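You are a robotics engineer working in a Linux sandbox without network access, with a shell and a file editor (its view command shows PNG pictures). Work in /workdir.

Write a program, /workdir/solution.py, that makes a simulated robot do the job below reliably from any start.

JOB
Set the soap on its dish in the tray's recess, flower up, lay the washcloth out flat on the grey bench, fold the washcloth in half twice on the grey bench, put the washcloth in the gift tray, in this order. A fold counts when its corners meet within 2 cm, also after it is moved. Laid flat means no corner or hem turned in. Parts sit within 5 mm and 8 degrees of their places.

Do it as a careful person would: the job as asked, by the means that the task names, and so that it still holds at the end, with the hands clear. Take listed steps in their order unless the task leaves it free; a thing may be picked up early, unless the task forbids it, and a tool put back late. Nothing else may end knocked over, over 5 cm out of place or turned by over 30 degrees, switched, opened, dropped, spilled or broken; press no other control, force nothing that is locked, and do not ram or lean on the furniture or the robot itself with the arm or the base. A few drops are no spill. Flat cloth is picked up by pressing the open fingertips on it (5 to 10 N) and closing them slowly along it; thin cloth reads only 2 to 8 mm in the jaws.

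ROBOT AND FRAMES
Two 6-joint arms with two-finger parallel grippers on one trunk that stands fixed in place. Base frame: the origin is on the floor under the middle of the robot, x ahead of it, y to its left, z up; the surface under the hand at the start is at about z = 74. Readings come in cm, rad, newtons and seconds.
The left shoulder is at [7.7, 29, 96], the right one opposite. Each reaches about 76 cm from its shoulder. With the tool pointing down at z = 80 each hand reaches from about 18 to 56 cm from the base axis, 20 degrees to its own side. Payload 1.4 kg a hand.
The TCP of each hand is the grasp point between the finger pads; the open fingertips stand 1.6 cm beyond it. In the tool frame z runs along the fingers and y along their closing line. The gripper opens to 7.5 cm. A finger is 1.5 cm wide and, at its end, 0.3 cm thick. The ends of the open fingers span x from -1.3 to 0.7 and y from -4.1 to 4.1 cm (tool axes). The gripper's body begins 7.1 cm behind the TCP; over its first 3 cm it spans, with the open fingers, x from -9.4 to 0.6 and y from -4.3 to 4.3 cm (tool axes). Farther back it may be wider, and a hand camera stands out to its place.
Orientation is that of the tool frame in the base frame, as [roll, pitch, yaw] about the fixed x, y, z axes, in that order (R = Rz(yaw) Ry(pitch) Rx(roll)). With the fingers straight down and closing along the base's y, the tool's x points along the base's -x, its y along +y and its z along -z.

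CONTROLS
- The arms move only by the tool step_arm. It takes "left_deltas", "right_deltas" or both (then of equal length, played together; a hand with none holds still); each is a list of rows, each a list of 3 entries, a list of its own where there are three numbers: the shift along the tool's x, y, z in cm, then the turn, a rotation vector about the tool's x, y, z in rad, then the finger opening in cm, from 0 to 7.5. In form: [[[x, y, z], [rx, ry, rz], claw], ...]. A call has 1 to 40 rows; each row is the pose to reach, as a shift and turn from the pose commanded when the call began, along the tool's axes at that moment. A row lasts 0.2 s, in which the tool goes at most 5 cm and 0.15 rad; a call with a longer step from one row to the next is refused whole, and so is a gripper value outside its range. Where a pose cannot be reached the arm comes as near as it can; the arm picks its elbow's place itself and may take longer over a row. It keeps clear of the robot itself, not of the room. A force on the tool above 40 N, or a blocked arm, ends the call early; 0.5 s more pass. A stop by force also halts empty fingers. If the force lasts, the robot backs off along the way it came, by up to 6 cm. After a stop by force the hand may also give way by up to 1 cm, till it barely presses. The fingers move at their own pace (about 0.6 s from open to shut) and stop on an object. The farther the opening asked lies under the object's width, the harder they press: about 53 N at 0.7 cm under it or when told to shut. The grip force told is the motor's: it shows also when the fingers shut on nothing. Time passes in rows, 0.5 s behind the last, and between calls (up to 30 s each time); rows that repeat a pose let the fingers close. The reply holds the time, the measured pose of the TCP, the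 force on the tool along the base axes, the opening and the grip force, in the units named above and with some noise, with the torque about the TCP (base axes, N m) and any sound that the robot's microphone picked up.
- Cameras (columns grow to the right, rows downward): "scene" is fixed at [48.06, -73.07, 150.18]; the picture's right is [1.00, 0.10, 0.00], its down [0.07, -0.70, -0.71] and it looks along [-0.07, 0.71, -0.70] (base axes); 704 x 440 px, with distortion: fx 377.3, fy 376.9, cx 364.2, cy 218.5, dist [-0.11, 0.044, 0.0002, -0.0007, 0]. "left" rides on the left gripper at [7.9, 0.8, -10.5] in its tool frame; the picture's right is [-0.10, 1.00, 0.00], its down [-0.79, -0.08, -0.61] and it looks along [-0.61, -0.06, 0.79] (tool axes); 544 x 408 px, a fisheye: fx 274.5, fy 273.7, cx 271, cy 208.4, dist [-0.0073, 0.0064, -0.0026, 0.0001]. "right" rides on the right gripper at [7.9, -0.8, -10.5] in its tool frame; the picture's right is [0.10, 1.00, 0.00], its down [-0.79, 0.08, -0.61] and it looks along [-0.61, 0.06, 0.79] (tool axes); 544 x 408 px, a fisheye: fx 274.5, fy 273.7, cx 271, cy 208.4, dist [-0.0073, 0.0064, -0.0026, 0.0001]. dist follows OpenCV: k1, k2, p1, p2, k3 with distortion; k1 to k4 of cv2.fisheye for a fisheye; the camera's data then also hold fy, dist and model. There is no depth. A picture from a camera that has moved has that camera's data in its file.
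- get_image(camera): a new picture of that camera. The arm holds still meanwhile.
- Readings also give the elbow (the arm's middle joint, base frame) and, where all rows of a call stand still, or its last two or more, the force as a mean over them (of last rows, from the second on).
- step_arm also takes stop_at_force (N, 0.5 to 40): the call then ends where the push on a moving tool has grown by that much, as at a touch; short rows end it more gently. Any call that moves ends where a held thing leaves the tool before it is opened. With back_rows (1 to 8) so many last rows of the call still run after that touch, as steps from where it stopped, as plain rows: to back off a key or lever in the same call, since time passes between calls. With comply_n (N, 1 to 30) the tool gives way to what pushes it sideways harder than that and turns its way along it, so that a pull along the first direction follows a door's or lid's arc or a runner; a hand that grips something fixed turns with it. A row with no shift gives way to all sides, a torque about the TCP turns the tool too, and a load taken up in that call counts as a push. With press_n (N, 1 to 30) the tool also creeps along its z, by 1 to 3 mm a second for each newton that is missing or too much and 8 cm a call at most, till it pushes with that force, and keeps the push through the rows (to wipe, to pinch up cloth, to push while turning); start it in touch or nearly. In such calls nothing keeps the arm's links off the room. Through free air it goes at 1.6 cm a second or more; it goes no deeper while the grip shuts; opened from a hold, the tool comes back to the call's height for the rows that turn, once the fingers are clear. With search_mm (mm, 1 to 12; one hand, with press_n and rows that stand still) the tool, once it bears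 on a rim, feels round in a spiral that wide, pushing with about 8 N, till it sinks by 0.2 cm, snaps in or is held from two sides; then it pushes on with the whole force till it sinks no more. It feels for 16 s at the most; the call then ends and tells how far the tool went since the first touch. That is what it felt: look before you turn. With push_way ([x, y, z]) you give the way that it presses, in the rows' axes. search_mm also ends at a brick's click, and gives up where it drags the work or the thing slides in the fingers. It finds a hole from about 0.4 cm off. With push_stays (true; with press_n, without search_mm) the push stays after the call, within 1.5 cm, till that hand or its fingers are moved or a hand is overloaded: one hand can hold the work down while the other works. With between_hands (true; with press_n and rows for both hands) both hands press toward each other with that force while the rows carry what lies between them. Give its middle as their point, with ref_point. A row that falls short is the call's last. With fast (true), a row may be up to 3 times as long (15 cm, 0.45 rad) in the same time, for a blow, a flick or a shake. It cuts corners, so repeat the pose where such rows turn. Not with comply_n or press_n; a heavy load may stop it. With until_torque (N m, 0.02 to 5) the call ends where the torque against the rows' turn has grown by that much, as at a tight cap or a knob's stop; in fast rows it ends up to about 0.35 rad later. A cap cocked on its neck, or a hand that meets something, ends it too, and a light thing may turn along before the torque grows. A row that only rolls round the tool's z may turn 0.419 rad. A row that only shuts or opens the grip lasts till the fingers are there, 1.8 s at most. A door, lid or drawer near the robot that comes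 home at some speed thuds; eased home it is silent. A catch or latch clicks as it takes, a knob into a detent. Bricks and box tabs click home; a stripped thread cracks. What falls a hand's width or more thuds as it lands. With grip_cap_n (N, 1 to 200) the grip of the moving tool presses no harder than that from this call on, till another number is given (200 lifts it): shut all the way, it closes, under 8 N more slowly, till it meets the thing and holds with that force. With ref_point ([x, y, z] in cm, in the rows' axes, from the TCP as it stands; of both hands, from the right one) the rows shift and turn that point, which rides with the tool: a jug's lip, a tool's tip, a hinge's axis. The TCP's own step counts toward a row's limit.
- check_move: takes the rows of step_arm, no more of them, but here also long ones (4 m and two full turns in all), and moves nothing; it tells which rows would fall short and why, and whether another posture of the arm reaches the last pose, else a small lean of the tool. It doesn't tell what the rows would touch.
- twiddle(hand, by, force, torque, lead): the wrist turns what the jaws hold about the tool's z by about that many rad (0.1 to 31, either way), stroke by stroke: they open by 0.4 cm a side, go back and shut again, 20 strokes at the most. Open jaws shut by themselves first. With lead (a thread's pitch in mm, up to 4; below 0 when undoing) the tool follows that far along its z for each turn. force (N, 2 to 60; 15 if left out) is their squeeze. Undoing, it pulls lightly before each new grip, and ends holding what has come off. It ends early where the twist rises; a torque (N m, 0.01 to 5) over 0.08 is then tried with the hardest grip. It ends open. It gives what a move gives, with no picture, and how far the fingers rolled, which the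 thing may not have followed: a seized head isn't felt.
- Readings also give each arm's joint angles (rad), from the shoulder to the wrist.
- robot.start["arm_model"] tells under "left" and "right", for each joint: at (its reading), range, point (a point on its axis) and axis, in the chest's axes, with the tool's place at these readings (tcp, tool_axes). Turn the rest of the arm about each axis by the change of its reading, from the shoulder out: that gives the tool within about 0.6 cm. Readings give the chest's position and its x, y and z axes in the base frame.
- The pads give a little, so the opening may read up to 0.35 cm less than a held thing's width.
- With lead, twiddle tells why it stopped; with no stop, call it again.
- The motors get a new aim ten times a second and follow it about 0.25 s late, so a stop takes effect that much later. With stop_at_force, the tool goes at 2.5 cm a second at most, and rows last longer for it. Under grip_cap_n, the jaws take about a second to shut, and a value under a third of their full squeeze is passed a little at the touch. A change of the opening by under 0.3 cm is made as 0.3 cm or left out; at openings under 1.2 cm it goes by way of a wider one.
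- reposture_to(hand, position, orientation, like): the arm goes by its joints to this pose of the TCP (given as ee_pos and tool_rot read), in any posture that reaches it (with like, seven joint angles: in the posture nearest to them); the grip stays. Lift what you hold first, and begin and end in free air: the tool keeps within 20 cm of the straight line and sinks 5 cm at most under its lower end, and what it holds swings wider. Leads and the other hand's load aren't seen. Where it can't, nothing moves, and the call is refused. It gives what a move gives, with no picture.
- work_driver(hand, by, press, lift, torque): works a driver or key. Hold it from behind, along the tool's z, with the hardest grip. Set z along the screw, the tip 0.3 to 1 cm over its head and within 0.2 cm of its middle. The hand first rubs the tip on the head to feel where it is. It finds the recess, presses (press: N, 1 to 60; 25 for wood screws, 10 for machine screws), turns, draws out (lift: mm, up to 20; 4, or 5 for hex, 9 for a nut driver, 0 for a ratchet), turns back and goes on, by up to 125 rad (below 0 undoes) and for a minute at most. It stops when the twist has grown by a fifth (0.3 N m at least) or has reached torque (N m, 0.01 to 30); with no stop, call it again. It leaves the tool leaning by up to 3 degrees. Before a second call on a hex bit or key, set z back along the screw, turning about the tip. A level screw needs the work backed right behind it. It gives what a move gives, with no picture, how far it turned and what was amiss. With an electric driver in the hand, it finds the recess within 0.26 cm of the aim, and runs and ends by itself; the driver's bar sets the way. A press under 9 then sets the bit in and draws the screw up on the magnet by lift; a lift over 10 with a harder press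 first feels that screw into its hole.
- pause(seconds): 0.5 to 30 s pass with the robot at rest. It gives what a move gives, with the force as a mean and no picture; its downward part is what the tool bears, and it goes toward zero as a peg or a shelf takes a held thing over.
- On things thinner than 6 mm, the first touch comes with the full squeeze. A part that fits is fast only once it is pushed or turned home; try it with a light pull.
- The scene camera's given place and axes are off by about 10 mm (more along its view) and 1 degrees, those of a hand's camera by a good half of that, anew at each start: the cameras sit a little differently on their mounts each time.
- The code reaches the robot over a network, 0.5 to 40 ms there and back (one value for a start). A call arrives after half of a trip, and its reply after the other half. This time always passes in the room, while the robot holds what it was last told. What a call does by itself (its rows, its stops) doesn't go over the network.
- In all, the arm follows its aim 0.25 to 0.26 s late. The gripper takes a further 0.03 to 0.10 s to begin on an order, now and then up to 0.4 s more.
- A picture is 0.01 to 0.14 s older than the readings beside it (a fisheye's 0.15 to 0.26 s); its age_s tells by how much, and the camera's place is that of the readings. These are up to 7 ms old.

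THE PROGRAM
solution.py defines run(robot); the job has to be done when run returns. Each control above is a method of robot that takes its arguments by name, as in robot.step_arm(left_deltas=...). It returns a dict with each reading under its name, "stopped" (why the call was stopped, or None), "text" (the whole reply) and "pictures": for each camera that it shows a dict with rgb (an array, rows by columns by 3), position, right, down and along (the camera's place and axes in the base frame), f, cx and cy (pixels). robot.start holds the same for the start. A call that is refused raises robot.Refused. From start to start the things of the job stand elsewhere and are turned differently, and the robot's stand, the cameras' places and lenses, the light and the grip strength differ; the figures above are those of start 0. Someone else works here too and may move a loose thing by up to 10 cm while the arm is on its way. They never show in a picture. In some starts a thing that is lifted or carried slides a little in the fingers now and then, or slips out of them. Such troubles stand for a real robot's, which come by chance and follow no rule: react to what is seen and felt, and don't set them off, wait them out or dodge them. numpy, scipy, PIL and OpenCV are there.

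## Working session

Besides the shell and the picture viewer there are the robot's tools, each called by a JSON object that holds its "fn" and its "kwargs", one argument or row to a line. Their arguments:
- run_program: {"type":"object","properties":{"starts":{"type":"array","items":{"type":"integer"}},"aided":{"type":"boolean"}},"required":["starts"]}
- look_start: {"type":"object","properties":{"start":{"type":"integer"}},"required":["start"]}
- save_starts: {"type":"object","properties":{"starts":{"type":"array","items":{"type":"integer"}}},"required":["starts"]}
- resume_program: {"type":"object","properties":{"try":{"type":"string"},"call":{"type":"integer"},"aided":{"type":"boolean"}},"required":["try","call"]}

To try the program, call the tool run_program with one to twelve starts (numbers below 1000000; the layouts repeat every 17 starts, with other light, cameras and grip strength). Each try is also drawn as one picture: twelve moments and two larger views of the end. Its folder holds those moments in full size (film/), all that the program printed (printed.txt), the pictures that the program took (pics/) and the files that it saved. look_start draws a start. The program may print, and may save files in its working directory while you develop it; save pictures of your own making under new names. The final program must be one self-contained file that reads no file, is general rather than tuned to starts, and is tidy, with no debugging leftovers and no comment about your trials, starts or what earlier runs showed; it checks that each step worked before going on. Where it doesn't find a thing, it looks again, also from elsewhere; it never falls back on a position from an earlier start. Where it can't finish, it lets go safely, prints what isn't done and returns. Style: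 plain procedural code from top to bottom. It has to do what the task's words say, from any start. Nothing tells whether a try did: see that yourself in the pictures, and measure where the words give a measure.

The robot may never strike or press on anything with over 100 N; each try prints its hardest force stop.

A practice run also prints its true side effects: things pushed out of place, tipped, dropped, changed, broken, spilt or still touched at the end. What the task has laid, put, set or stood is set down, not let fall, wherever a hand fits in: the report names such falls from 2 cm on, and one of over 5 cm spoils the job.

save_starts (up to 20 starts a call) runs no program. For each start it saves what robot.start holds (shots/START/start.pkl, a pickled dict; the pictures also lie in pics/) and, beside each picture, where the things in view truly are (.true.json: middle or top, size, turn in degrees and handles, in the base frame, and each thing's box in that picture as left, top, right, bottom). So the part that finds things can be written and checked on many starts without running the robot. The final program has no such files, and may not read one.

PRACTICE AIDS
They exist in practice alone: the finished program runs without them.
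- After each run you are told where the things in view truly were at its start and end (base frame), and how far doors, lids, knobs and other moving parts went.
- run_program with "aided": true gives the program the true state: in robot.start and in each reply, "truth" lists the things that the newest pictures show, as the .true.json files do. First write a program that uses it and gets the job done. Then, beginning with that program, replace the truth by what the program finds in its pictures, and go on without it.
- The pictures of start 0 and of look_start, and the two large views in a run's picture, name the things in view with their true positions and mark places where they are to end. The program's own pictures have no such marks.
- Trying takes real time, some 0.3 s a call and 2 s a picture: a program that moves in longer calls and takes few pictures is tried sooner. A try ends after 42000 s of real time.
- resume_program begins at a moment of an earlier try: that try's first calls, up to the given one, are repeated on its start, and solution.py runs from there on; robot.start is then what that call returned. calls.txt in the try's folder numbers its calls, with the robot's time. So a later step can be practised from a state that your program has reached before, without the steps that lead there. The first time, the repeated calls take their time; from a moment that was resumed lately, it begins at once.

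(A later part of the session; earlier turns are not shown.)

View /workdir/viz/a.png

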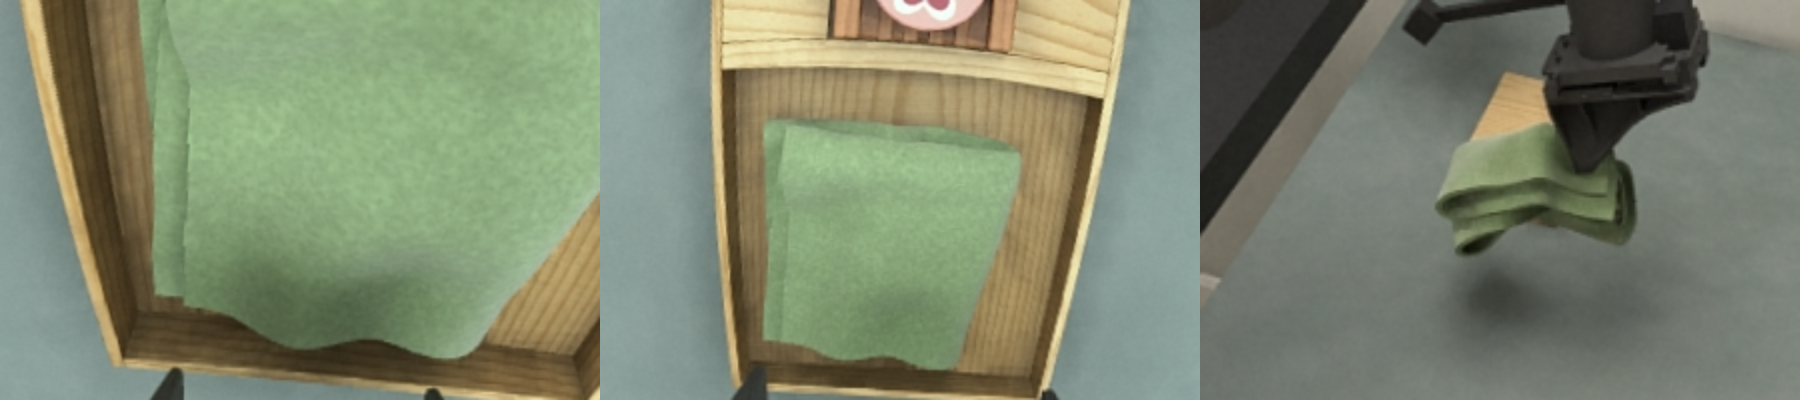

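```bash
cd /workdir; ls; ls src dev runs | head -150; wc -l src/*
```

```text
dev
mont.py
pics
runs
shots
solution.py
src
start0
viz
dev:
a1.py
a2.py
a3.py
a4.py
a5.py
b1.py
b10.py
b11.py
b12.py
b2.py
b3.py
b4.py
b5.py
b6.py
b7.py
b8.py
b9.py
c1.py
c2.py
c2x.py
c3.py
c3x.py
c4.py
c4x.py
cal_0.pkl
cal_9.pkl
cals.py
cam.py
crop.py
cx.py
d1.py
d2.py
d3.py
d4.py
d5.py
e1.py
e2.py
e3.py
ed.py
harness.py
kin.py
lay.py
lg.py
lib0.py
mk.py
off.py
r1.py
r1a.py
r2.py
raw.py
rr.sh
rx.py
s2.sh
sheet.py
show.py
sm.py
t_cal.py
t_cal2.py
t_cal3.py
zoom.py

runs:
002_start1
003_start0
004_start13
004_start5
004_start9
005_start0
005_start12
005_start13
005_start15
005_start2
005_start3
005_start8
005_start9
006_start0
006_start10
006_start16
006_start3
006_start7
006_start9
007_start0
007_start20
007_start26
007_start3
007_start37
007_start43
007_start54
007_start60
007_start9
008_start0
008_start10
008_start20
008_start26
008_start3
008_start37
008_start43
008_start54
008_start60
008_start9
009_start0
009_start20
009_start26
009_start3
009_start37
009_start43
009_start54
009_start60
009_start9
010_start0
010_start1
010_start11
010_start12
010_start14
010_start15
010_start2
010_start4
010_start5
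010_start6
010_start7
010_start8
011_start7
012_start7
013_start7
014_start7
015_start0
015_start10
015_start11
015_start12
015_start2
015_start3
015_start4
015_start5
015_start6
015_start7
015_start8
015_start9
016_start0
016_start10
016_start11
016_start12
016_start2
016_start3
016_start4
016_start5
016_start6
016_start7
016_start8
016_start9
   54 src/10_head.py
  362 src/20_arm.py
  216 src/30_cam.py
  149 src/40_cal.py
  158 src/45_find.py
  304 src/50_things.py
  140 src/60_cloth.py
  322 src/70_spread.py
  158 src/80_fold.py
 1863 total
```

```bash
cd /workdir; cat src/10_head.py src/20_arm.py
```

```text
"""Packs a gift tray: dish into the recess, soap onto the dish, washcloth spread, folded twice, laid in.

Lengths are in cm, angles of poses in degrees. A pose is [x, y, z, yaw, pitch, roll, opening] of the
point between the fingertips; yaw 0 closes along the base's y, pitch leans the tips forward.
"""
import cv2
import numpy as np
from scipy.ndimage import gaussian_filter1d, map_coordinates
from scipy.optimize import least_squares
from scipy.spatial.transform import Rotation

HANDS = ("left", "right")
SIDE = {"left": 1.0, "right": -1.0}
UP = np.array([0.0, 0.0, 1.0])
OPEN = 7.5
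BENCH_Z = 74.0

# The arm's links and the joint ranges that plans keep to (azimuth, shoulder, elbow, three of the wrist).
SHOULDER_OUT, UPPER_ARM, FOREARM, ELBOW_BEND = 2.0, 26.4, 25.224, 0.2402
WRIST_LINK, TOOL_ASIDE, TOOL_LENGTH = 7.4, 4.4, 16.63
JOINT_LOW = np.array([-2.0, -1.40, 0.75, -1.48, -1.40, -2.0])
JOINT_HIGH = np.array([2.0, 1.95, 2.90, 1.48, 1.40, 2.0])
HOME_JOINTS = np.array([0.0, 0.75, 1.55, 0.84, 0.0, 0.0])
FINGERTIP = np.array([0.45, 0.0, 1.6])
FINGERTIP_SPAN = 7.84

# The gripper's outermost points from its fingertips, and the robot's cross-beam that they must keep off.
CAMERA = np.array([7.5, 0.0, -12.1])
GRIPPER = np.array([CAMERA, [0.2, 4.3, -8.7], [0.2, -4.3, -8.7], [-9.8, 4.3, -8.7], [-9.8, -4.3, -8.7]])
BEAM_FRONT, BEAM_TOP = 18.7, 86.2
REST = {"left": [21.0, 32.0, 94.0, 0.0], "right": [20.0, -40.0, 92.0, -35.0]}

# The things' sizes; places in the tray are given in its own axes, from the middle of its foot.
TRAY_SIZE = np.array([29.6, 21.2, 3.4])
BOARD_SIZE = np.array([22.0, 11.0, 0.9])
RECESS = np.array([-10.35, 0.0, 2.9])
COMPARTMENT, COMPARTMENT_SIDE, DIVIDER_AT = np.array([4.2, 0.0, 0.6]), 19.6, -5.8
DISH_SIZE = np.array([5.6, 8.6, 2.5])
DISH_BASE, DISH_SLATS, DISH_BAR = 1.5, 1.9, 1.1
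SOAP_RADIUS, SOAP_HEIGHT = 2.5, 2.4
CLOTH_SIDE, CLOTH_LAYER = 29.3, 0.28

state = {}
arms = {}
world = {}


class GiveUp(Exception):
    """A step could not be done."""


class Mishap(Exception):
    """The cloth did not come out as meant and has to be taken up anew."""


# ---------------------------------------------------------------- geometry

def spin(vector):
    return Rotation.from_rotvec(vector).as_matrix()


def spin_of(matrix):
    return Rotation.from_matrix(matrix).as_rotvec()


def yawed(degrees):
    return spin(UP * np.radians(degrees))


def heading(vector):
    return np.degrees(np.arctan2(vector[1], vector[0]))


def towards(degrees):
    return np.array([np.cos(np.radians(degrees)), np.sin(np.radians(degrees))])


def wrap(degrees, period=360.0):
    return (degrees + period / 2) % period - period / 2


def length(vector):
    return np.linalg.norm(vector, axis=-1)


def unit(vector):
    return vector / (length(vector)[..., None] + 1e-9)


def ramp(values, zero, one):
    return np.clip((values - zero) / (one - zero), 0.0, 1.0)


def across(vector):
    """A level direction turned a quarter turn to the left."""
    return np.array([-vector[1], vector[0]])


def tool_axes(yaw, pitch, roll):
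    lean = Rotation.from_euler("xyz", [roll, -pitch, yaw], degrees=True).as_matrix()
    return lean @ np.diag([-1.0, 1.0, -1.0])


def tool_angles(axes):
    roll, pitch, yaw = Rotation.from_matrix(axes @ np.diag([-1.0, 1.0, -1.0])).as_euler("xyz", degrees=True)
    return np.array([yaw, -pitch, roll])


def outward(hand, place):
    """The heading from the arm's shoulder to a place."""
    return heading(np.asarray(place)[:2] - arms[hand]["base"][:2])


def forward_kinematics(hand, joints):
    azimuth, shoulder, elbow, pitch, swing, roll = (np.asarray(joints)[..., i, None] for i in range(6))
    out = np.concatenate([np.cos(azimuth), np.sin(azimuth), 0 * azimuth], -1)
    lean, forearm = np.pi - shoulder - elbow - pitch, shoulder + elbow - ELBOW_BEND
    link = np.sin(lean) * out - np.cos(lean) * UP
    hinge = np.cos(lean) * out + np.sin(lean) * UP
    wrist = (arms[hand]["base"] + WRIST_LINK * link
             + (SHOULDER_OUT + UPPER_ARM * np.sin(shoulder) + FOREARM * np.sin(forearm)) * out
             + (UPPER_ARM * np.cos(shoulder) + FOREARM * np.cos(forearm)) * UP)
    z = np.cos(swing) * link + np.sin(swing) * np.cross(UP, out)
    x = -np.cos(roll) * hinge - np.sin(roll) * np.cross(hinge, z)
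    return wrist + TOOL_ASIDE * x + TOOL_LENGTH * z, np.stack([x, np.cross(z, x), z], -1)


def inverse_kinematics(hand, place, axes):
    x, z = axes[:, 0], axes[:, 2]
    wrist = place - TOOL_ASIDE * x - TOOL_LENGTH * z - arms[hand]["base"]
    azimuth = np.arctan2(wrist[1], wrist[0])
    out = np.array([np.cos(azimuth), np.sin(azimuth), 0.0])
    lean = np.arctan2(z @ out, -z[2])
    far = wrist @ out - SHOULDER_OUT - WRIST_LINK * np.sin(lean)
    high = wrist[2] + WRIST_LINK * np.cos(lean)
    bend = np.arccos(np.clip((far ** 2 + high ** 2 - UPPER_ARM ** 2 - FOREARM ** 2) / (2 * UPPER_ARM * FOREARM), -1, 1))
    shoulder = np.arctan2(far, high) - np.arctan2(FOREARM * np.sin(bend), UPPER_ARM + FOREARM * np.cos(bend))
    hinge = np.cos(lean) * out + np.sin(lean) * UP
    return np.array([azimuth, shoulder, bend + ELBOW_BEND, np.pi - lean - shoulder - bend - ELBOW_BEND,
                     np.arcsin(z[1] * out[0] - z[0] * out[1]), np.arctan2(-x @ np.cross(hinge, z), -x @ hinge)])


def joint_error(joints, errors):
    """True less read joint angles: a constant offset and a sag under the arm's weight."""
    _, shoulder, elbow, pitch, swing, _ = np.moveaxis(np.asarray(joints), -1, 0)
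    at_wrist = np.sin(shoulder + elbow + pitch) * np.cos(swing)
    at_elbow = at_wrist + 2.6 * np.sin(shoulder + elbow - ELBOW_BEND)
    at_swing = np.cos(shoulder + elbow + pitch) * np.sin(swing)
    load = np.stack([at_elbow + 4 * np.sin(shoulder), at_elbow, at_wrist, at_swing], -1)
    none = 0 * load[..., :1]
    return errors[:6] + np.concatenate([none, load * errors[6:10], none], -1)


def base_error(hand, errors):
    """The tilt and shift of the whole arm, the shift being given for the tool in its home posture."""
    tilt, home = spin(np.r_[errors[13:15], 0.0]), HOME_JOINTS
    read, bent = forward_kinematics(hand, np.array([home, home + joint_error(home, errors)]))[0]
    return tilt, read + errors[10:13] - tilt @ bent


def true_kinematics(hand, joints, errors):
    tilt, shift = base_error(hand, errors)
    place, axes = forward_kinematics(hand, joints + joint_error(joints, errors))
    return tilt @ place + shift, tilt @ axes


def set_errors(hand, errors):
    arms[hand].update(errors=errors, base_error=base_error(hand, errors))


def read_tool(hand):
    readings = state["readings"]
    return np.array(readings[hand + "_ee_pos"]), Rotation.from_euler("xyz", readings[hand + "_tool_rot"]).as_matrix()


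def read_joints(hand):
    return inverse_kinematics(hand, *read_tool(hand))


def true_tool(hand):
    """Where the fingertips are now, and the tool's axes, with the arm's errors taken out."""
    place, axes = true_kinematics(hand, read_joints(hand), arms[hand]["errors"])
    return place + axes @ arms[hand]["tip"], axes


def true_pose(hand):
    place, axes = true_tool(hand)
    return np.r_[place, tool_angles(axes), arms[hand]["aim"][6]]


def leant_axes(hand, pose, lean):
    """The tool's axes in a pose, leant outward by so many degrees."""
    along = towards(outward(hand, pose))
    return spin(np.radians(lean) * np.array([along[1], -along[0], 0.0])) @ tool_axes(*pose[3:6])


def joints_for(hand, pose, lean=0.0):
    """The joint readings that bring the fingertips to a pose, leant outward by so many degrees."""
    axes = leant_axes(hand, pose, lean)
    tilt, shift = arms[hand]["base_error"]
    joints = inverse_kinematics(hand, (pose[:3] - axes @ arms[hand]["tip"] - shift) @ tilt, tilt.T @ axes)
    return joints - joint_error(joints - joint_error(joints, arms[hand]["errors"]), arms[hand]["errors"])


def reachable(hand, pose, lean=0.0, margin=0.0):
    joints = joints_for(hand, np.asarray(pose, float), lean)
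    return bool(np.all(joints > JOINT_LOW + margin) and np.all(joints < JOINT_HIGH - margin))


def needed_lean(hand, pose):
    """The least lean, outward or else inward, with which the arm reaches a pose, or None."""
    if reachable(hand, pose):
        return 0.0
    for lean in (*range(5, 95, 5), *range(-5, -35, -5)):
        if reachable(hand, pose, lean):
            short, enough = lean - 5.0 * np.sign(lean), float(lean)
            while abs(enough - short) > 0.2:
                middle = (short + enough) / 2
                short, enough = (short, middle) if reachable(hand, pose, middle) else (middle, enough)
            return enough
    return None


def clear_of_beam(pose, margin=0.0):
    points = pose[:3] + GRIPPER @ tool_axes(*pose[3:6]).T
    return bool(np.all((points[:, 0] > BEAM_FRONT + margin) | (points[:, 2] > BEAM_TOP + margin / 3)))


def pitched(hand, pose, most=40):
    """The pose with the least further pitch that the arm reaches it with, or None."""
    for pitch in np.arange(pose[4], most + 0.1, 2.0):
        trial = np.r_[pose[:4], pitch, pose[5:]]
        if reachable(hand, trial, margin=0.02) and clear_of_beam(trial):
            return trial
    return None


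def pose_at(place, z, yaw, pitch=0.0, roll=0.0, opening=0.0):
    return np.r_[place[0], place[1], z, yaw, pitch, roll, opening]


def shifted(pose, shift):
    return pose + np.r_[shift, np.zeros(7 - len(shift))]


def raised(pose, height):
    return shifted(pose, UP * height)


def opened(pose, opening):
    return np.r_[pose[:6], opening]


# ---------------------------------------------------------------- motion

def begin(robot):
    state.update(robot=robot, readings=dict(robot.start), bench_tint={}, failed=[])
    world.clear()
    chest = np.array(robot.start["chest position"])
    for hand in HANDS:
        points = np.array(robot.start["arm_model"][hand]["point"])
        arms[hand] = {"base": np.round(chest + [points[0, 0], points[0, 1], points[1, 2]], 1),
                      "tip": FINGERTIP, "aim": np.r_[np.zeros(6), robot.start[hand + "_finger_gap"]]}
        set_errors(hand, ERROR_MEAN)
        take_bearings(hand)


def take_bearings(hand):
    """Goes on from the measured pose, where the commanded one is not known."""
    arms[hand].update(sent=read_tool(hand), aim=true_pose(hand))


def aim_of(hand):
    return arms[hand]["aim"].copy()


def opening_of(hand):
    return state["readings"][hand + "_finger_gap"]


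def line(start, goal, step=4.0):
    """Rows from one pose to another, at most a step apart."""
    change = goal - start
    count = int(np.ceil(max(length(change[:3]) / step, np.abs(change[3:6]).sum() / (1.7 * max(step, 2.0)), 1.0)))
    return [start + change * (i + 1) / count for i in range(count)]


def through(start, goals, step=4.0):
    rows = []
    for goal in goals:
        rows += line(rows[-1] if rows else start, goal, step)
    return rows


def stretched(rows, start, count):
    """The same path in so many rows."""
    path = np.array([start] + list(rows))
    at = np.linspace(0, len(rows), count + 1)[1:]
    return list(np.array([np.interp(at, np.arange(len(path)), column) for column in path.T]).T)


def commands_for(paths):
    """Turns poses into the arms' own terms, with rows put in where a step would be too long."""
    count = max(len(rows) for rows in paths.values())
    joints = {}
    for hand, rows in paths.items():
        joints[hand] = [np.r_[inverse_kinematics(hand, *arms[hand]["sent"]), arms[hand]["aim"][6]]]
        for pose in stretched(rows, arms[hand]["aim"], count):
            lean = needed_lean(hand, pose)
            if lean is None:
                raise GiveUp(f"the {hand} hand does not reach {np.round(pose[:4])}")
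            joints[hand].append(np.r_[joints_for(hand, pose, lean), pose[6]])
    parts = np.ones(count)
    for hand in paths:
        places, axes = forward_kinematics(hand, np.array(joints[hand])[:, :6])
        turns = length(spin_of(axes[1:] @ axes[:-1].transpose(0, 2, 1)))
        bends = np.abs(np.diff(joints[hand], axis=0))[:, :6].max(1)
        parts = np.ceil(np.max([parts, turns / 0.13, bends / 0.16, length(np.diff(places, axis=0)) / 4.6], 0))
    at = np.concatenate([i + np.arange(1, n + 1) / n for i, n in enumerate(parts)])
    commands = {}
    for hand in paths:
        rows = np.array([np.interp(at, np.arange(count + 1), column) for column in np.array(joints[hand]).T]).T
        commands[hand] = (*forward_kinematics(hand, rows[:, :6]), rows[:, 6])
    return commands


def play(paths, **options):
    """Runs rows of poses for one hand or both. Returns why the arm stopped early, or None."""
    commands = commands_for(paths)
    count = len(next(iter(commands.values()))[2])
    size = 40 if options else 20
    for first in range(0, count, size):
        deltas = {}
        for hand, (places, axes, openings) in commands.items():
            place, frame = arms[hand]["sent"]
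            span = range(first, min(first + size, count))
            deltas[hand + "_deltas"] = [[((places[i] - place) @ frame).round(2).tolist(),
                                         spin_of(frame.T @ axes[i]).round(4).tolist(),
                                         float(openings[i].clip(0, OPEN).round(2))] for i in span]
            arms[hand]["sent"] = places[span[-1]], axes[span[-1]]
            arms[hand]["aim"] = opened(paths[hand][-1], openings[span[-1]])
        reply = state["robot"].step_arm(**deltas, **options)
        state["readings"].update(reply)
        reason = reply["stopped"] or next((key for key in reply if "out of reach" in key), None)
        if reason:
            for hand in paths:
                take_bearings(hand)
            return reason
    return None


def move(hand, *goals, step=4.0, **options):
    return play({hand: through(aim_of(hand), goals, step)}, **options)


def move_both(goals, step=4.0):
    return play({hand: line(aim_of(hand), goal, step) for hand, goal in goals.items()})


def set_opening(hand, opening, **options):
    return play({hand: [opened(aim_of(hand), opening)]}, **options)


def come_to_rest(hand):
    for _ in range(4):
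        before = read_joints(hand)
        state["readings"].update(state["robot"].pause(seconds=0.5))
        if np.abs(read_joints(hand) - before).max() < 0.02:
            break


def settle(hand, goal, within=0.15, tries=3, from_here=False):
    """Moves to a pose in free air and works off what the joints' friction leaves. Tells whether it got there."""
    if not from_here and move(hand, goal, step=2.0):
        return False
    for _ in range(tries):
        miss = goal[:3] - true_tool(hand)[0]
        if length(miss) < within or length(miss) > 2.5 or move(hand, shifted(aim_of(hand), 0.8 * miss)):
            break
    return length(goal[:3] - true_tool(hand)[0]) < within + 0.7


def press(hand, force, rows, **options):
    """Pushes straight down with a force while the hand goes through these rows."""
    down = (-UP @ arms[hand]["sent"][1]).tolist()
    play({hand: rows}, press_n=force, push_way=down, **options)
    take_bearings(hand)
    place, axes = arms[hand]["sent"]
    arms[hand]["sent"] = place - UP * force / 12.0, axes
    arms[hand]["aim"][2] -= force / 12.0


def lift_off(hand, height, step=1.0):
    """Rises from a touch, after which the arm's command is known again."""
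    move(hand, raised(aim_of(hand), height), step=step)
    place, axes = read_tool(hand)
    arms[hand].update(sent=(place, axes), aim=true_pose(hand))


def rest_pose(hand):
    return np.r_[REST[hand], 0.0, 0.0, arms[hand]["aim"][6]]


def travel(hand, goal, height=86.0):
    """Goes to a pose by way of a height that clears all that lies on the bench."""
    start = aim_of(hand)
    legs = [raised(start, height - start[2])] if start[2] < height - 0.5 else []
    legs += [raised(goal, height - goal[2])] if goal[2] < height - 0.5 else []
    return move(hand, *legs, goal)


def park(*hands):
    for hand in hands:
        if length(aim_of(hand)[:3] - rest_pose(hand)[:3]) > 1.0:
            travel(hand, rest_pose(hand))
```

```bash
cd /workdir; cat src/30_cam.py src/60_cloth.py
```

```text
# ---------------------------------------------------------------- pictures

def to_pixels(lens, points):
    """Pixels of points given in the camera's own axes."""
    k = lens["dist"]
    if lens["model"] == "fisheye":
        radius = np.hypot(points[..., 0], points[..., 1]) + 1e-9
        angle = np.arctan2(radius, points[..., 2])
        square = angle ** 2
        scale = angle * (1 + square * (k[0] + square * (k[1] + square * (k[2] + square * k[3])))) / radius
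        x, y = points[..., 0] * scale, points[..., 1] * scale
    else:
        depth = np.maximum(points[..., 2], 1e-3)
        a, b = np.clip(points[..., 0] / depth, -2, 2), np.clip(points[..., 1] / depth, -2, 2)
        square = a * a + b * b
        scale = 1 + square * (k[0] + square * (k[1] + square * k[4]))
        x = a * scale + 2 * k[2] * a * b + k[3] * (square + 2 * a * a)
        y = b * scale + k[2] * (square + 2 * b * b) + 2 * k[3] * a * b
    return np.stack([lens["f"] * x + lens["cx"], lens["fy"] * y + lens["cy"]], -1)


def project(view, points):
    return to_pixels(view, (np.asarray(points) - view["eye"]) @ view["frame"])


def sight_lines(view, pixels):
    """The directions, in the base frame, that pixels look along."""
    pixels = np.asarray(pixels, np.float64)
    matrix = np.array([[view["f"], 0, view["cx"]], [0, view["fy"], view["cy"]], [0, 0, 1]])
    undistort = cv2.fisheye.undistortPoints if view["model"] == "fisheye" else cv2.undistortPoints
    flat = undistort(pixels.reshape(-1, 1, 2), matrix, np.array(view["dist"], np.float64)).reshape(-1, 2)
    return (unit(np.c_[flat, np.ones(len(flat))]) @ view["frame"].T).reshape(pixels.shape[:-1] + (3,))


def on_level(view, pixels, z):
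    lines = sight_lines(view, pixels)
    return view["eye"] + lines * ((z - view["eye"][2]) / np.minimum(lines[..., 2:], -1e-3))


def sample(image, pixels):
    return map_coordinates(image, [pixels[..., 1], pixels[..., 0]], order=1, mode="nearest")


def in_picture(view, pixels, border=3):
    height, width = view["gray"].shape
    return ((pixels[..., 0] > border) & (pixels[..., 0] < width - 1 - border)
            & (pixels[..., 1] > border) & (pixels[..., 1] < height - 1 - border))


def camera_errors(camera):
    return state.get("scene_errors", np.zeros(6)) if camera == "scene" else arms[camera]["errors"]


def camera_place(view, errors):
    """A camera's true place and axes, given the errors of its mount and of the arm that carries it."""
    eye, frame = view["mount"]
    eye, frame = eye + errors[-6:-3], spin(errors[-3:]) @ frame
    if view["camera"] == "scene":
        return eye, frame
    place, axes = true_kinematics(view["camera"], view["joints"], errors)
    return place + axes @ eye, axes @ frame


def make_view(camera, picture):
    """A picture with its camera's true place and its colours as tints against the bench's."""
    view = {key: picture[key] for key in ("f", "fy", "cx", "cy", "dist", "model")}
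    eye = np.array(picture["position"])
    frame = spin(spin_of(np.array([picture["right"], picture["down"], picture["along"]]).T))
    view.update(camera=camera, mount=(eye, frame))
    if camera != "scene":
        place, axes = read_tool(camera)
        mount = arms[camera].setdefault("mount", ((eye - place) @ axes, axes.T @ frame))
        view.update(mount=mount, joints=read_joints(camera), opening=opening_of(camera))
    view["eye"], view["frame"] = camera_place(view, camera_errors(camera))
    rgb = picture["rgb"].astype(np.float32)
    smooth = np.log(cv2.GaussianBlur(rgb, (0, 0), 0.8) + 5)
    tint = smooth[..., :2] - smooth[..., 1:]
    gray = rgb.mean(2)
    if camera not in state["bench_tint"]:
        state["bench_tint"][camera] = bench_tint(tint, gray)
    bench = state["bench_tint"][camera]
    red, yellow = tint[..., 0] - bench[0], tint[..., 1] - bench[1]
    view.update(rgb=rgb * np.exp([-bench[0], 0, bench[1]]).astype(np.float32), gray=gray, red=red, yellow=yellow)
    view["wood"] = (red > 0.12) & (yellow > 0.16) & (gray > 25)
    view["cloth"] = ramp(yellow, 0.07, 0.22) * (red < 0.08) * (gray > 20) * (rgb[..., 0] < 248)
    rosy = ramp(red - 0.7 * yellow, 0.08, 0.16) * (gray > 20)
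    view["dish"] = np.minimum(rosy, ramp(yellow, 0.11, 0.22))
    view["soap"] = np.min([rosy, ramp(yellow, 0.24, 0.12), ramp(red, 0.13, 0.22)], 0)
    view["bench"] = (np.abs(red) < 0.055) & (np.abs(yellow) < 0.09) & (gray > 30)
    level = cv2.GaussianBlur(gray, (0, 0), 1.0)
    dark = (level < 68) & (yellow < 0.14) & (red < 0.25) & ((cv2.GaussianBlur(red, (0, 0), 1.5) > 0.04) | (level < 30))
    thin = np.ones((2, 2) if camera == "scene" else (5, 5), np.uint8)
    view["dark"] = cv2.dilate(cv2.morphologyEx(dark.astype(np.uint8), cv2.MORPH_OPEN, thin), np.ones((5, 5), np.uint8))
    view["glare"] = (rgb[..., 0] > 243) * ramp(yellow, 0.2, 0.1) * ramp(red, -0.03, 0.03)
    return view


def bench_tint(tint, gray):
    """The bench is the greenest of the large grey areas."""
    grey = tint[(gray > 70) & (gray < 235) & (np.abs(tint[..., 1] - 0.04) < 0.12) & (np.abs(tint[..., 0] + 0.05) < 0.2)]
    greenest = grey[grey[:, 0] < np.percentile(grey[:, 0], 10) + 0.04]
    return np.median(greenest, 0)


def look(camera):
    if camera != "scene":
        come_to_rest(camera)
    return make_view(camera, state["robot"].get_image(camera=camera)["pictures"][camera])


def top_view(view, layer, grid, z):
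    """A layer of a picture as it lies on a level; where the picture does not reach it is NaN."""
    pixels = project(view, np.dstack([grid, np.full(grid.shape[:2], z)])).astype(np.float32)
    return cv2.remap(np.asarray(layer, np.float32), pixels[..., 0], pixels[..., 1], cv2.INTER_LINEAR,
                     borderValue=(np.nan,) * 3)


def make_grid(low, high, cell):
    return np.dstack(np.meshgrid(np.arange(low[0], high[0], cell), np.arange(low[1], high[1], cell), indexing="ij"))


# ---------------------------------------------------------------- boxes and their outlines

def placed(place, points):
    """Points of a thing that stands at [x, y, z of its foot, yaw], in the base frame."""
    return np.asarray(points) @ yawed(place[3]).T + place[:3]


def box_outline(size, eye, step):
    """Points on a box's outline as seen from an eye (in the box's axes), with the edges' directions."""
    half, middle = size / 2, UP * size[2] / 2
    eye = eye - middle
    points, directions = [], []
    for a in range(3):
        b, c = (a + 1) % 3, (a + 2) % 3
        for sign_b, sign_c in ((1, 1), (1, -1), (-1, 1), (-1, -1)):
            if (sign_b * eye[b] > half[b]) != (sign_c * eye[c] > half[c]):
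                edge = np.zeros((max(int((size[a] - 0.6) / step), 1), 3))
                edge[:, a] = np.linspace(-1, 1, len(edge) + 2)[1:-1] * (half[a] - 0.2)
                edge[:, b], edge[:, c] = sign_b * half[b], sign_c * half[c]
                points.append(edge + middle)
                directions.append(np.tile(np.eye(3)[a], (len(edge), 1)))
    return np.vstack(points), np.vstack(directions)


def outline_in(view, place, size, step=0.8):
    """A box's outline points, their pixels and the outward normals there."""
    points, directions = box_outline(size, (view["eye"] - place[:3]) @ yawed(place[3]), step)
    pixels = project(view, placed(place, points))
    along = unit(project(view, placed(place, points + 0.05 * directions)) - pixels)
    normals = np.c_[along[:, 1], -along[:, 0]]
    inward = project(view, placed(place, points + 0.02 * (UP * size[2] / 2 - points))) - pixels
    return points, pixels, normals * -np.sign((inward * normals).sum(1, keepdims=True))


def steepest_fall(layer, pixels, normals, reach, allowed=None):
    """Along each normal, the pixel where a layer falls most steeply, and by how much a pixel."""
    steps = np.arange(-reach - 2, reach + 2.01, 0.5)
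    probes = pixels[:, None] + steps[None, :, None] * normals[:, None]
    fall = -2 * gaussian_filter1d(sample(layer, probes), 2, axis=1, order=1)
    merit = fall * (1 - 0.3 * np.abs(steps) / (reach + 2))
    if allowed is not None:
        merit = merit * allowed(probes, normals[:, None])
    rows, best = np.arange(len(pixels)), merit.argmax(1).clip(1, len(steps) - 2)
    before, peak, after = (fall[rows, best + i] for i in (-1, 0, 1))
    shift = np.clip(0.5 * (before - after) / np.minimum(before - 2 * peak + after, -1e-6), -1, 1)
    return probes[rows, best] + 0.5 * shift[:, None] * normals, merit[rows, best]


def wood_edges(view, place, size, reach):
    """The outline points of a wooden box that are seen, with their normals and the pixels found."""
    points, pixels, normals = outline_in(view, place, size)
    wood = view["wood"].astype(np.float32)
    found, merit = steepest_fall(
        view["rgb"][..., 0] - view["rgb"][..., 2], pixels, normals, reach,
        lambda probes, out: (sample(wood, probes + 4 * out) < 0.5) & (sample(wood, probes - 2 * out) > 0.5))
    good = (merit > 4) & in_picture(view, pixels) & in_picture(view, found) & (sample(view["dark"], found) == 0)
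    return points[good], normals[good], found[good]


def find_box(views, size, avoid=None):
    """Searches the bench for a wooden box: wood inside its rim and none outside. Gives its place and score."""
    cell, band = 0.5, 1.5
    grid = make_grid((5, -75), (90, 70), cell)
    wood = sum(np.nan_to_num(top_view(view, view["wood"], grid, BENCH_Z + 0.7 * size[2]), nan=0.3) for view in views)
    wood = wood / len(views) * (length(np.abs(grid) - [6, 20]) < 75)
    if avoid is not None:
        wood[(np.abs((grid - avoid[:2]) @ yawed(avoid[3])[:2, :2]) < TRAY_SIZE[:2] / 2 + 4).all(2)] = 0
    patch = make_grid((-23, -23), (23 + cell / 2,) * 2, cell)
    best = (None, -np.inf)
    for yaw in range(-90, 90, 3):
        beyond = (np.abs(patch @ yawed(yaw)[:2, :2]) - size[:2] / 2).max(2)
        inside, outside = beyond < -0.5, (beyond > 0.8) & (beyond < 0.8 + 2 * band)
        kernel = (inside / inside.sum() - outside / outside.sum()).astype(np.float32)
        scores = cv2.filter2D(wood, -1, kernel, borderType=cv2.BORDER_CONSTANT)
        at = np.unravel_index(scores.argmax(), scores.shape)
        if scores[at] > best[1]:
            best = np.r_[grid[at], BENCH_Z, yaw], scores[at]
    return best


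def refine_box(views, place, size, reaches=(12, 6, 3)):
    """Fits a wooden box's place on the bench to its outline. Gives the place and the share of it that fits."""
    def misses(change, edges):
        trial = place + np.insert(change, 2, 0)
        return np.concatenate([((project(view, placed(trial, points)) - found) * normals).sum(1)
                               for view, (points, normals, found) in zip(views, edges)] + [0.01 * change])

    for reach in reaches:
        edges = [wood_edges(view, place, size, reach) for view in views]
        fit = least_squares(misses, np.zeros(3), args=(edges,), loss="cauchy", f_scale=max(0.7, reach / 5))
        place = place + np.insert(fit.x, 2, 0)
    whole = sum(len(outline_in(view, place, size)[0]) for view in views)
    return place, np.sum(np.abs(fit.fun[:-3]) < 1.5) / whole


# ---------------------------------------------------------------- seeing the cloth

CLOTH_Z = BENCH_Z + CLOTH_LAYER
OUTLINE_STEP = 0.25


def cloth_shape(views, z=CLOTH_Z):
    """The cloth's silhouette on a level: its middle, area and outline, and where that outline is truly seen."""
    layers = np.array([mapped(view, "cloth", z) for view in views])
    known = np.isfinite(layers).sum(0)
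    mask = (np.nansum(layers, 0) > 0.55 * known) & (known > 0) & (MAP[..., 0] > world["front"] - 4)
    mask = cv2.morphologyEx(mask.astype(np.uint8), cv2.MORPH_CLOSE, np.ones((3, 3), np.uint8))
    count, labels, stats, _ = cv2.connectedComponentsWithStats(mask)
    if count < 2 or stats[1:, cv2.CC_STAT_AREA].max() * MAP_CELL ** 2 < 25:
        return None
    mask = labels == 1 + stats[1:, cv2.CC_STAT_AREA].argmax()
    contour = max(cv2.findContours(mask.astype(np.uint8), cv2.RETR_EXTERNAL, cv2.CHAIN_APPROX_NONE)[0], key=len)[:, 0]
    points = gaussian_filter1d(MAP[contour[:, 1], contour[:, 0]], 1.5, axis=0, mode="wrap")
    way = np.r_[0, np.cumsum(length(np.diff(points, axis=0)))]
    points = np.array([np.interp(np.arange(0, way[-1], OUTLINE_STEP), way, column) for column in points.T]).T
    area = cv2.contourArea(points.astype(np.float32), oriented=True)
    points = points if area > 0 else points[::-1]
    tangents = unit(np.roll(points, -2, 0) - np.roll(points, 2, 0))
    points = points + MAP_CELL / 2 * tangents @ [[0, -1], [1, 0]]
    return {"points": points, "tangents": tangents, "seen": on_map(distance_to(known == 0), points) > 0.6,
            "middle": MAP[mask].mean(0), "area": abs(area), "mask": mask}


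def seen_shape(views, z=CLOTH_Z):
    shape = cloth_shape(views, z)
    if shape is None:
        raise Mishap("the washcloth is not where it was expected")
    return shape


def bends(shape, reach=4.0):
    """At each point of the outline: the angle it makes, the way inward, and how crooked its two edges are."""
    points, steps = shape["points"], int(reach / OUTLINE_STEP)
    edges, crooked, seen = [], 0.0, shape["seen"].copy()
    for sense in (-1, 1):
        near, far = np.roll(points, 3 * sense, 0), np.roll(points, steps * sense, 0)
        edges.append(unit(far - near))
        for i in range(steps):
            off = np.roll(points, i * sense, 0) - near
            crooked = np.maximum(crooked, np.abs(off[:, 0] * edges[-1][:, 1] - off[:, 1] * edges[-1][:, 0]))
            seen &= np.roll(shape["seen"], i * sense)
    angles = (heading(edges[1].T) - heading(edges[0].T)) % 360
    return angles, unit(edges[0] + edges[1]), np.where(seen, crooked, 9.0)


def farthest(shape, way):
    return shape["points"][np.argmax(shape["points"] @ way)]


def fit_corner(shape, corner, ways, span=7.0):
    """Fits the two edges that leave a corner about along these ways. Gives corner and ways, or None."""
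    for reach in (2.5, 1.0, 0.5):
        lines = []
        for way in ways:
            along, off = (shape["points"] - corner) @ way, (shape["points"] - corner) @ across(way)
            near = (shape["seen"] & (along > 1.2) & (along < span) & (np.abs(off) < reach + 0.1 * along)
                    & (np.abs(shape["tangents"] @ way) > 0.8))
            if near.sum() < 8:
                return None
            slope, shift = np.polyfit(along[near], off[near], 1)
            lines.append((corner + shift * across(way), unit(way + np.clip(slope, -0.35, 0.35) * across(way))))
        (first, first_way), (second, second_way) = lines
        corner = first + first_way * np.linalg.lstsq(np.c_[first_way, -second_way], second - first, rcond=None)[0][0]
    return corner, first_way, second_way


def fit_sheet(shape):
    """The four corners of a silhouette that is about a rectangle: near left, near right, far right, far left."""
    middle, _, turn = cv2.minAreaRect(shape["points"].astype(np.float32))
    ahead = towards(wrap(turn, 90))
    corners = []
    for forth, aside in ((-1, 1), (-1, -1), (1, -1), (1, 1)):
        ways = -forth * ahead, -aside * across(ahead)
        tip = farthest(shape, -ways[0] - ways[1])
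        fit = fit_corner(shape, tip, ways)
        corners.append(tip if fit is None or length(fit[0] - tip) > 3 else fit[0])
    return np.array(corners)


def sheet_axes(corners):
    """The way ahead and the way to the left along a sheet's edges."""
    ahead = corners[2] + corners[3] - corners[0] - corners[1]
    left = corners[0] + corners[3] - corners[1] - corners[2]
    ahead = unit(ahead - across(left))
    return ahead, across(ahead)


def sheet_faults(shape, corners):
    """A sheet's sides (left, near, right, far), and how far its silhouette strays from their outline."""
    outline = corners.astype(np.float32)
    strays = [abs(cv2.pointPolygonTest(outline, tuple(point), True)) for point in shape["points"][shape["seen"]]]
    blunt = max(length(shape["points"] - corner).min() for corner in corners)
    return length(corners - np.roll(corners, 1, 0)), max(strays), blunt


def look_down(place, z=CLOTH_Z):
    """Looks at the bench about a place with both hands' cameras, and gives the cloth's silhouette."""
    x, y = np.clip(place[0] - 7, 26, 52), np.clip(place[1], -22, 18)
    low = {hand: raised(aim_of(hand), 86 - aim_of(hand)[2]) for hand in HANDS if aim_of(hand)[2] < 85}
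    if low:
        move_both(low)
    move_both({hand: pose_at([x, y + 14 * SIDE[hand]], 102, 0, opening=OPEN) for hand in HANDS})
    return cloth_shape([look(hand) for hand in HANDS], z)


def measure_sheet(place, z=CLOTH_Z):
    """The corners, sides and faults of the cloth, which lies about at a place."""
    shape = look_down(place, z)
    if shape is None:
        raise Mishap("the washcloth is not where it was laid")
    corners = fit_sheet(shape)
    return (corners, *sheet_faults(shape, corners))


def find_cloth():
    """The cloth's silhouette, wherever it lies."""
    park(*HANDS)
    shape = cloth_shape([check_boxes()], BENCH_Z + 1.5)
    for place in ([] if shape is None else [shape["middle"]]) + [(45, 0), (45, -25), (58, 10)]:
        shape = look_down(place)
        if shape is not None and length(shape["middle"] - place) > 8:
            shape = look_down(shape["middle"])
        if shape is not None:
            return shape
    raise GiveUp("the washcloth was not found")


def find_lane():
    """The y of the middle and of the left side of the bare strip between the tray and the board."""
    near = (world["front"] + 2 < MAP[..., 0]) & (MAP[..., 0] < max(world["front"] + 34, 57))
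    right = MAP[near & (beyond_box(MAP, world["tray"], TRAY_SIZE) < 0), 1].max(initial=-40)
    board = np.zeros_like(near) if world["board"] is None else beyond_box(MAP, world["board"], BOARD_SIZE) < 0
    left = MAP[near & board & (MAP[..., 1] > right), 1].min(initial=right + 42)
    return max((left + right) / 2, right + CLOTH_SIDE / 2 + 1.5), left
```

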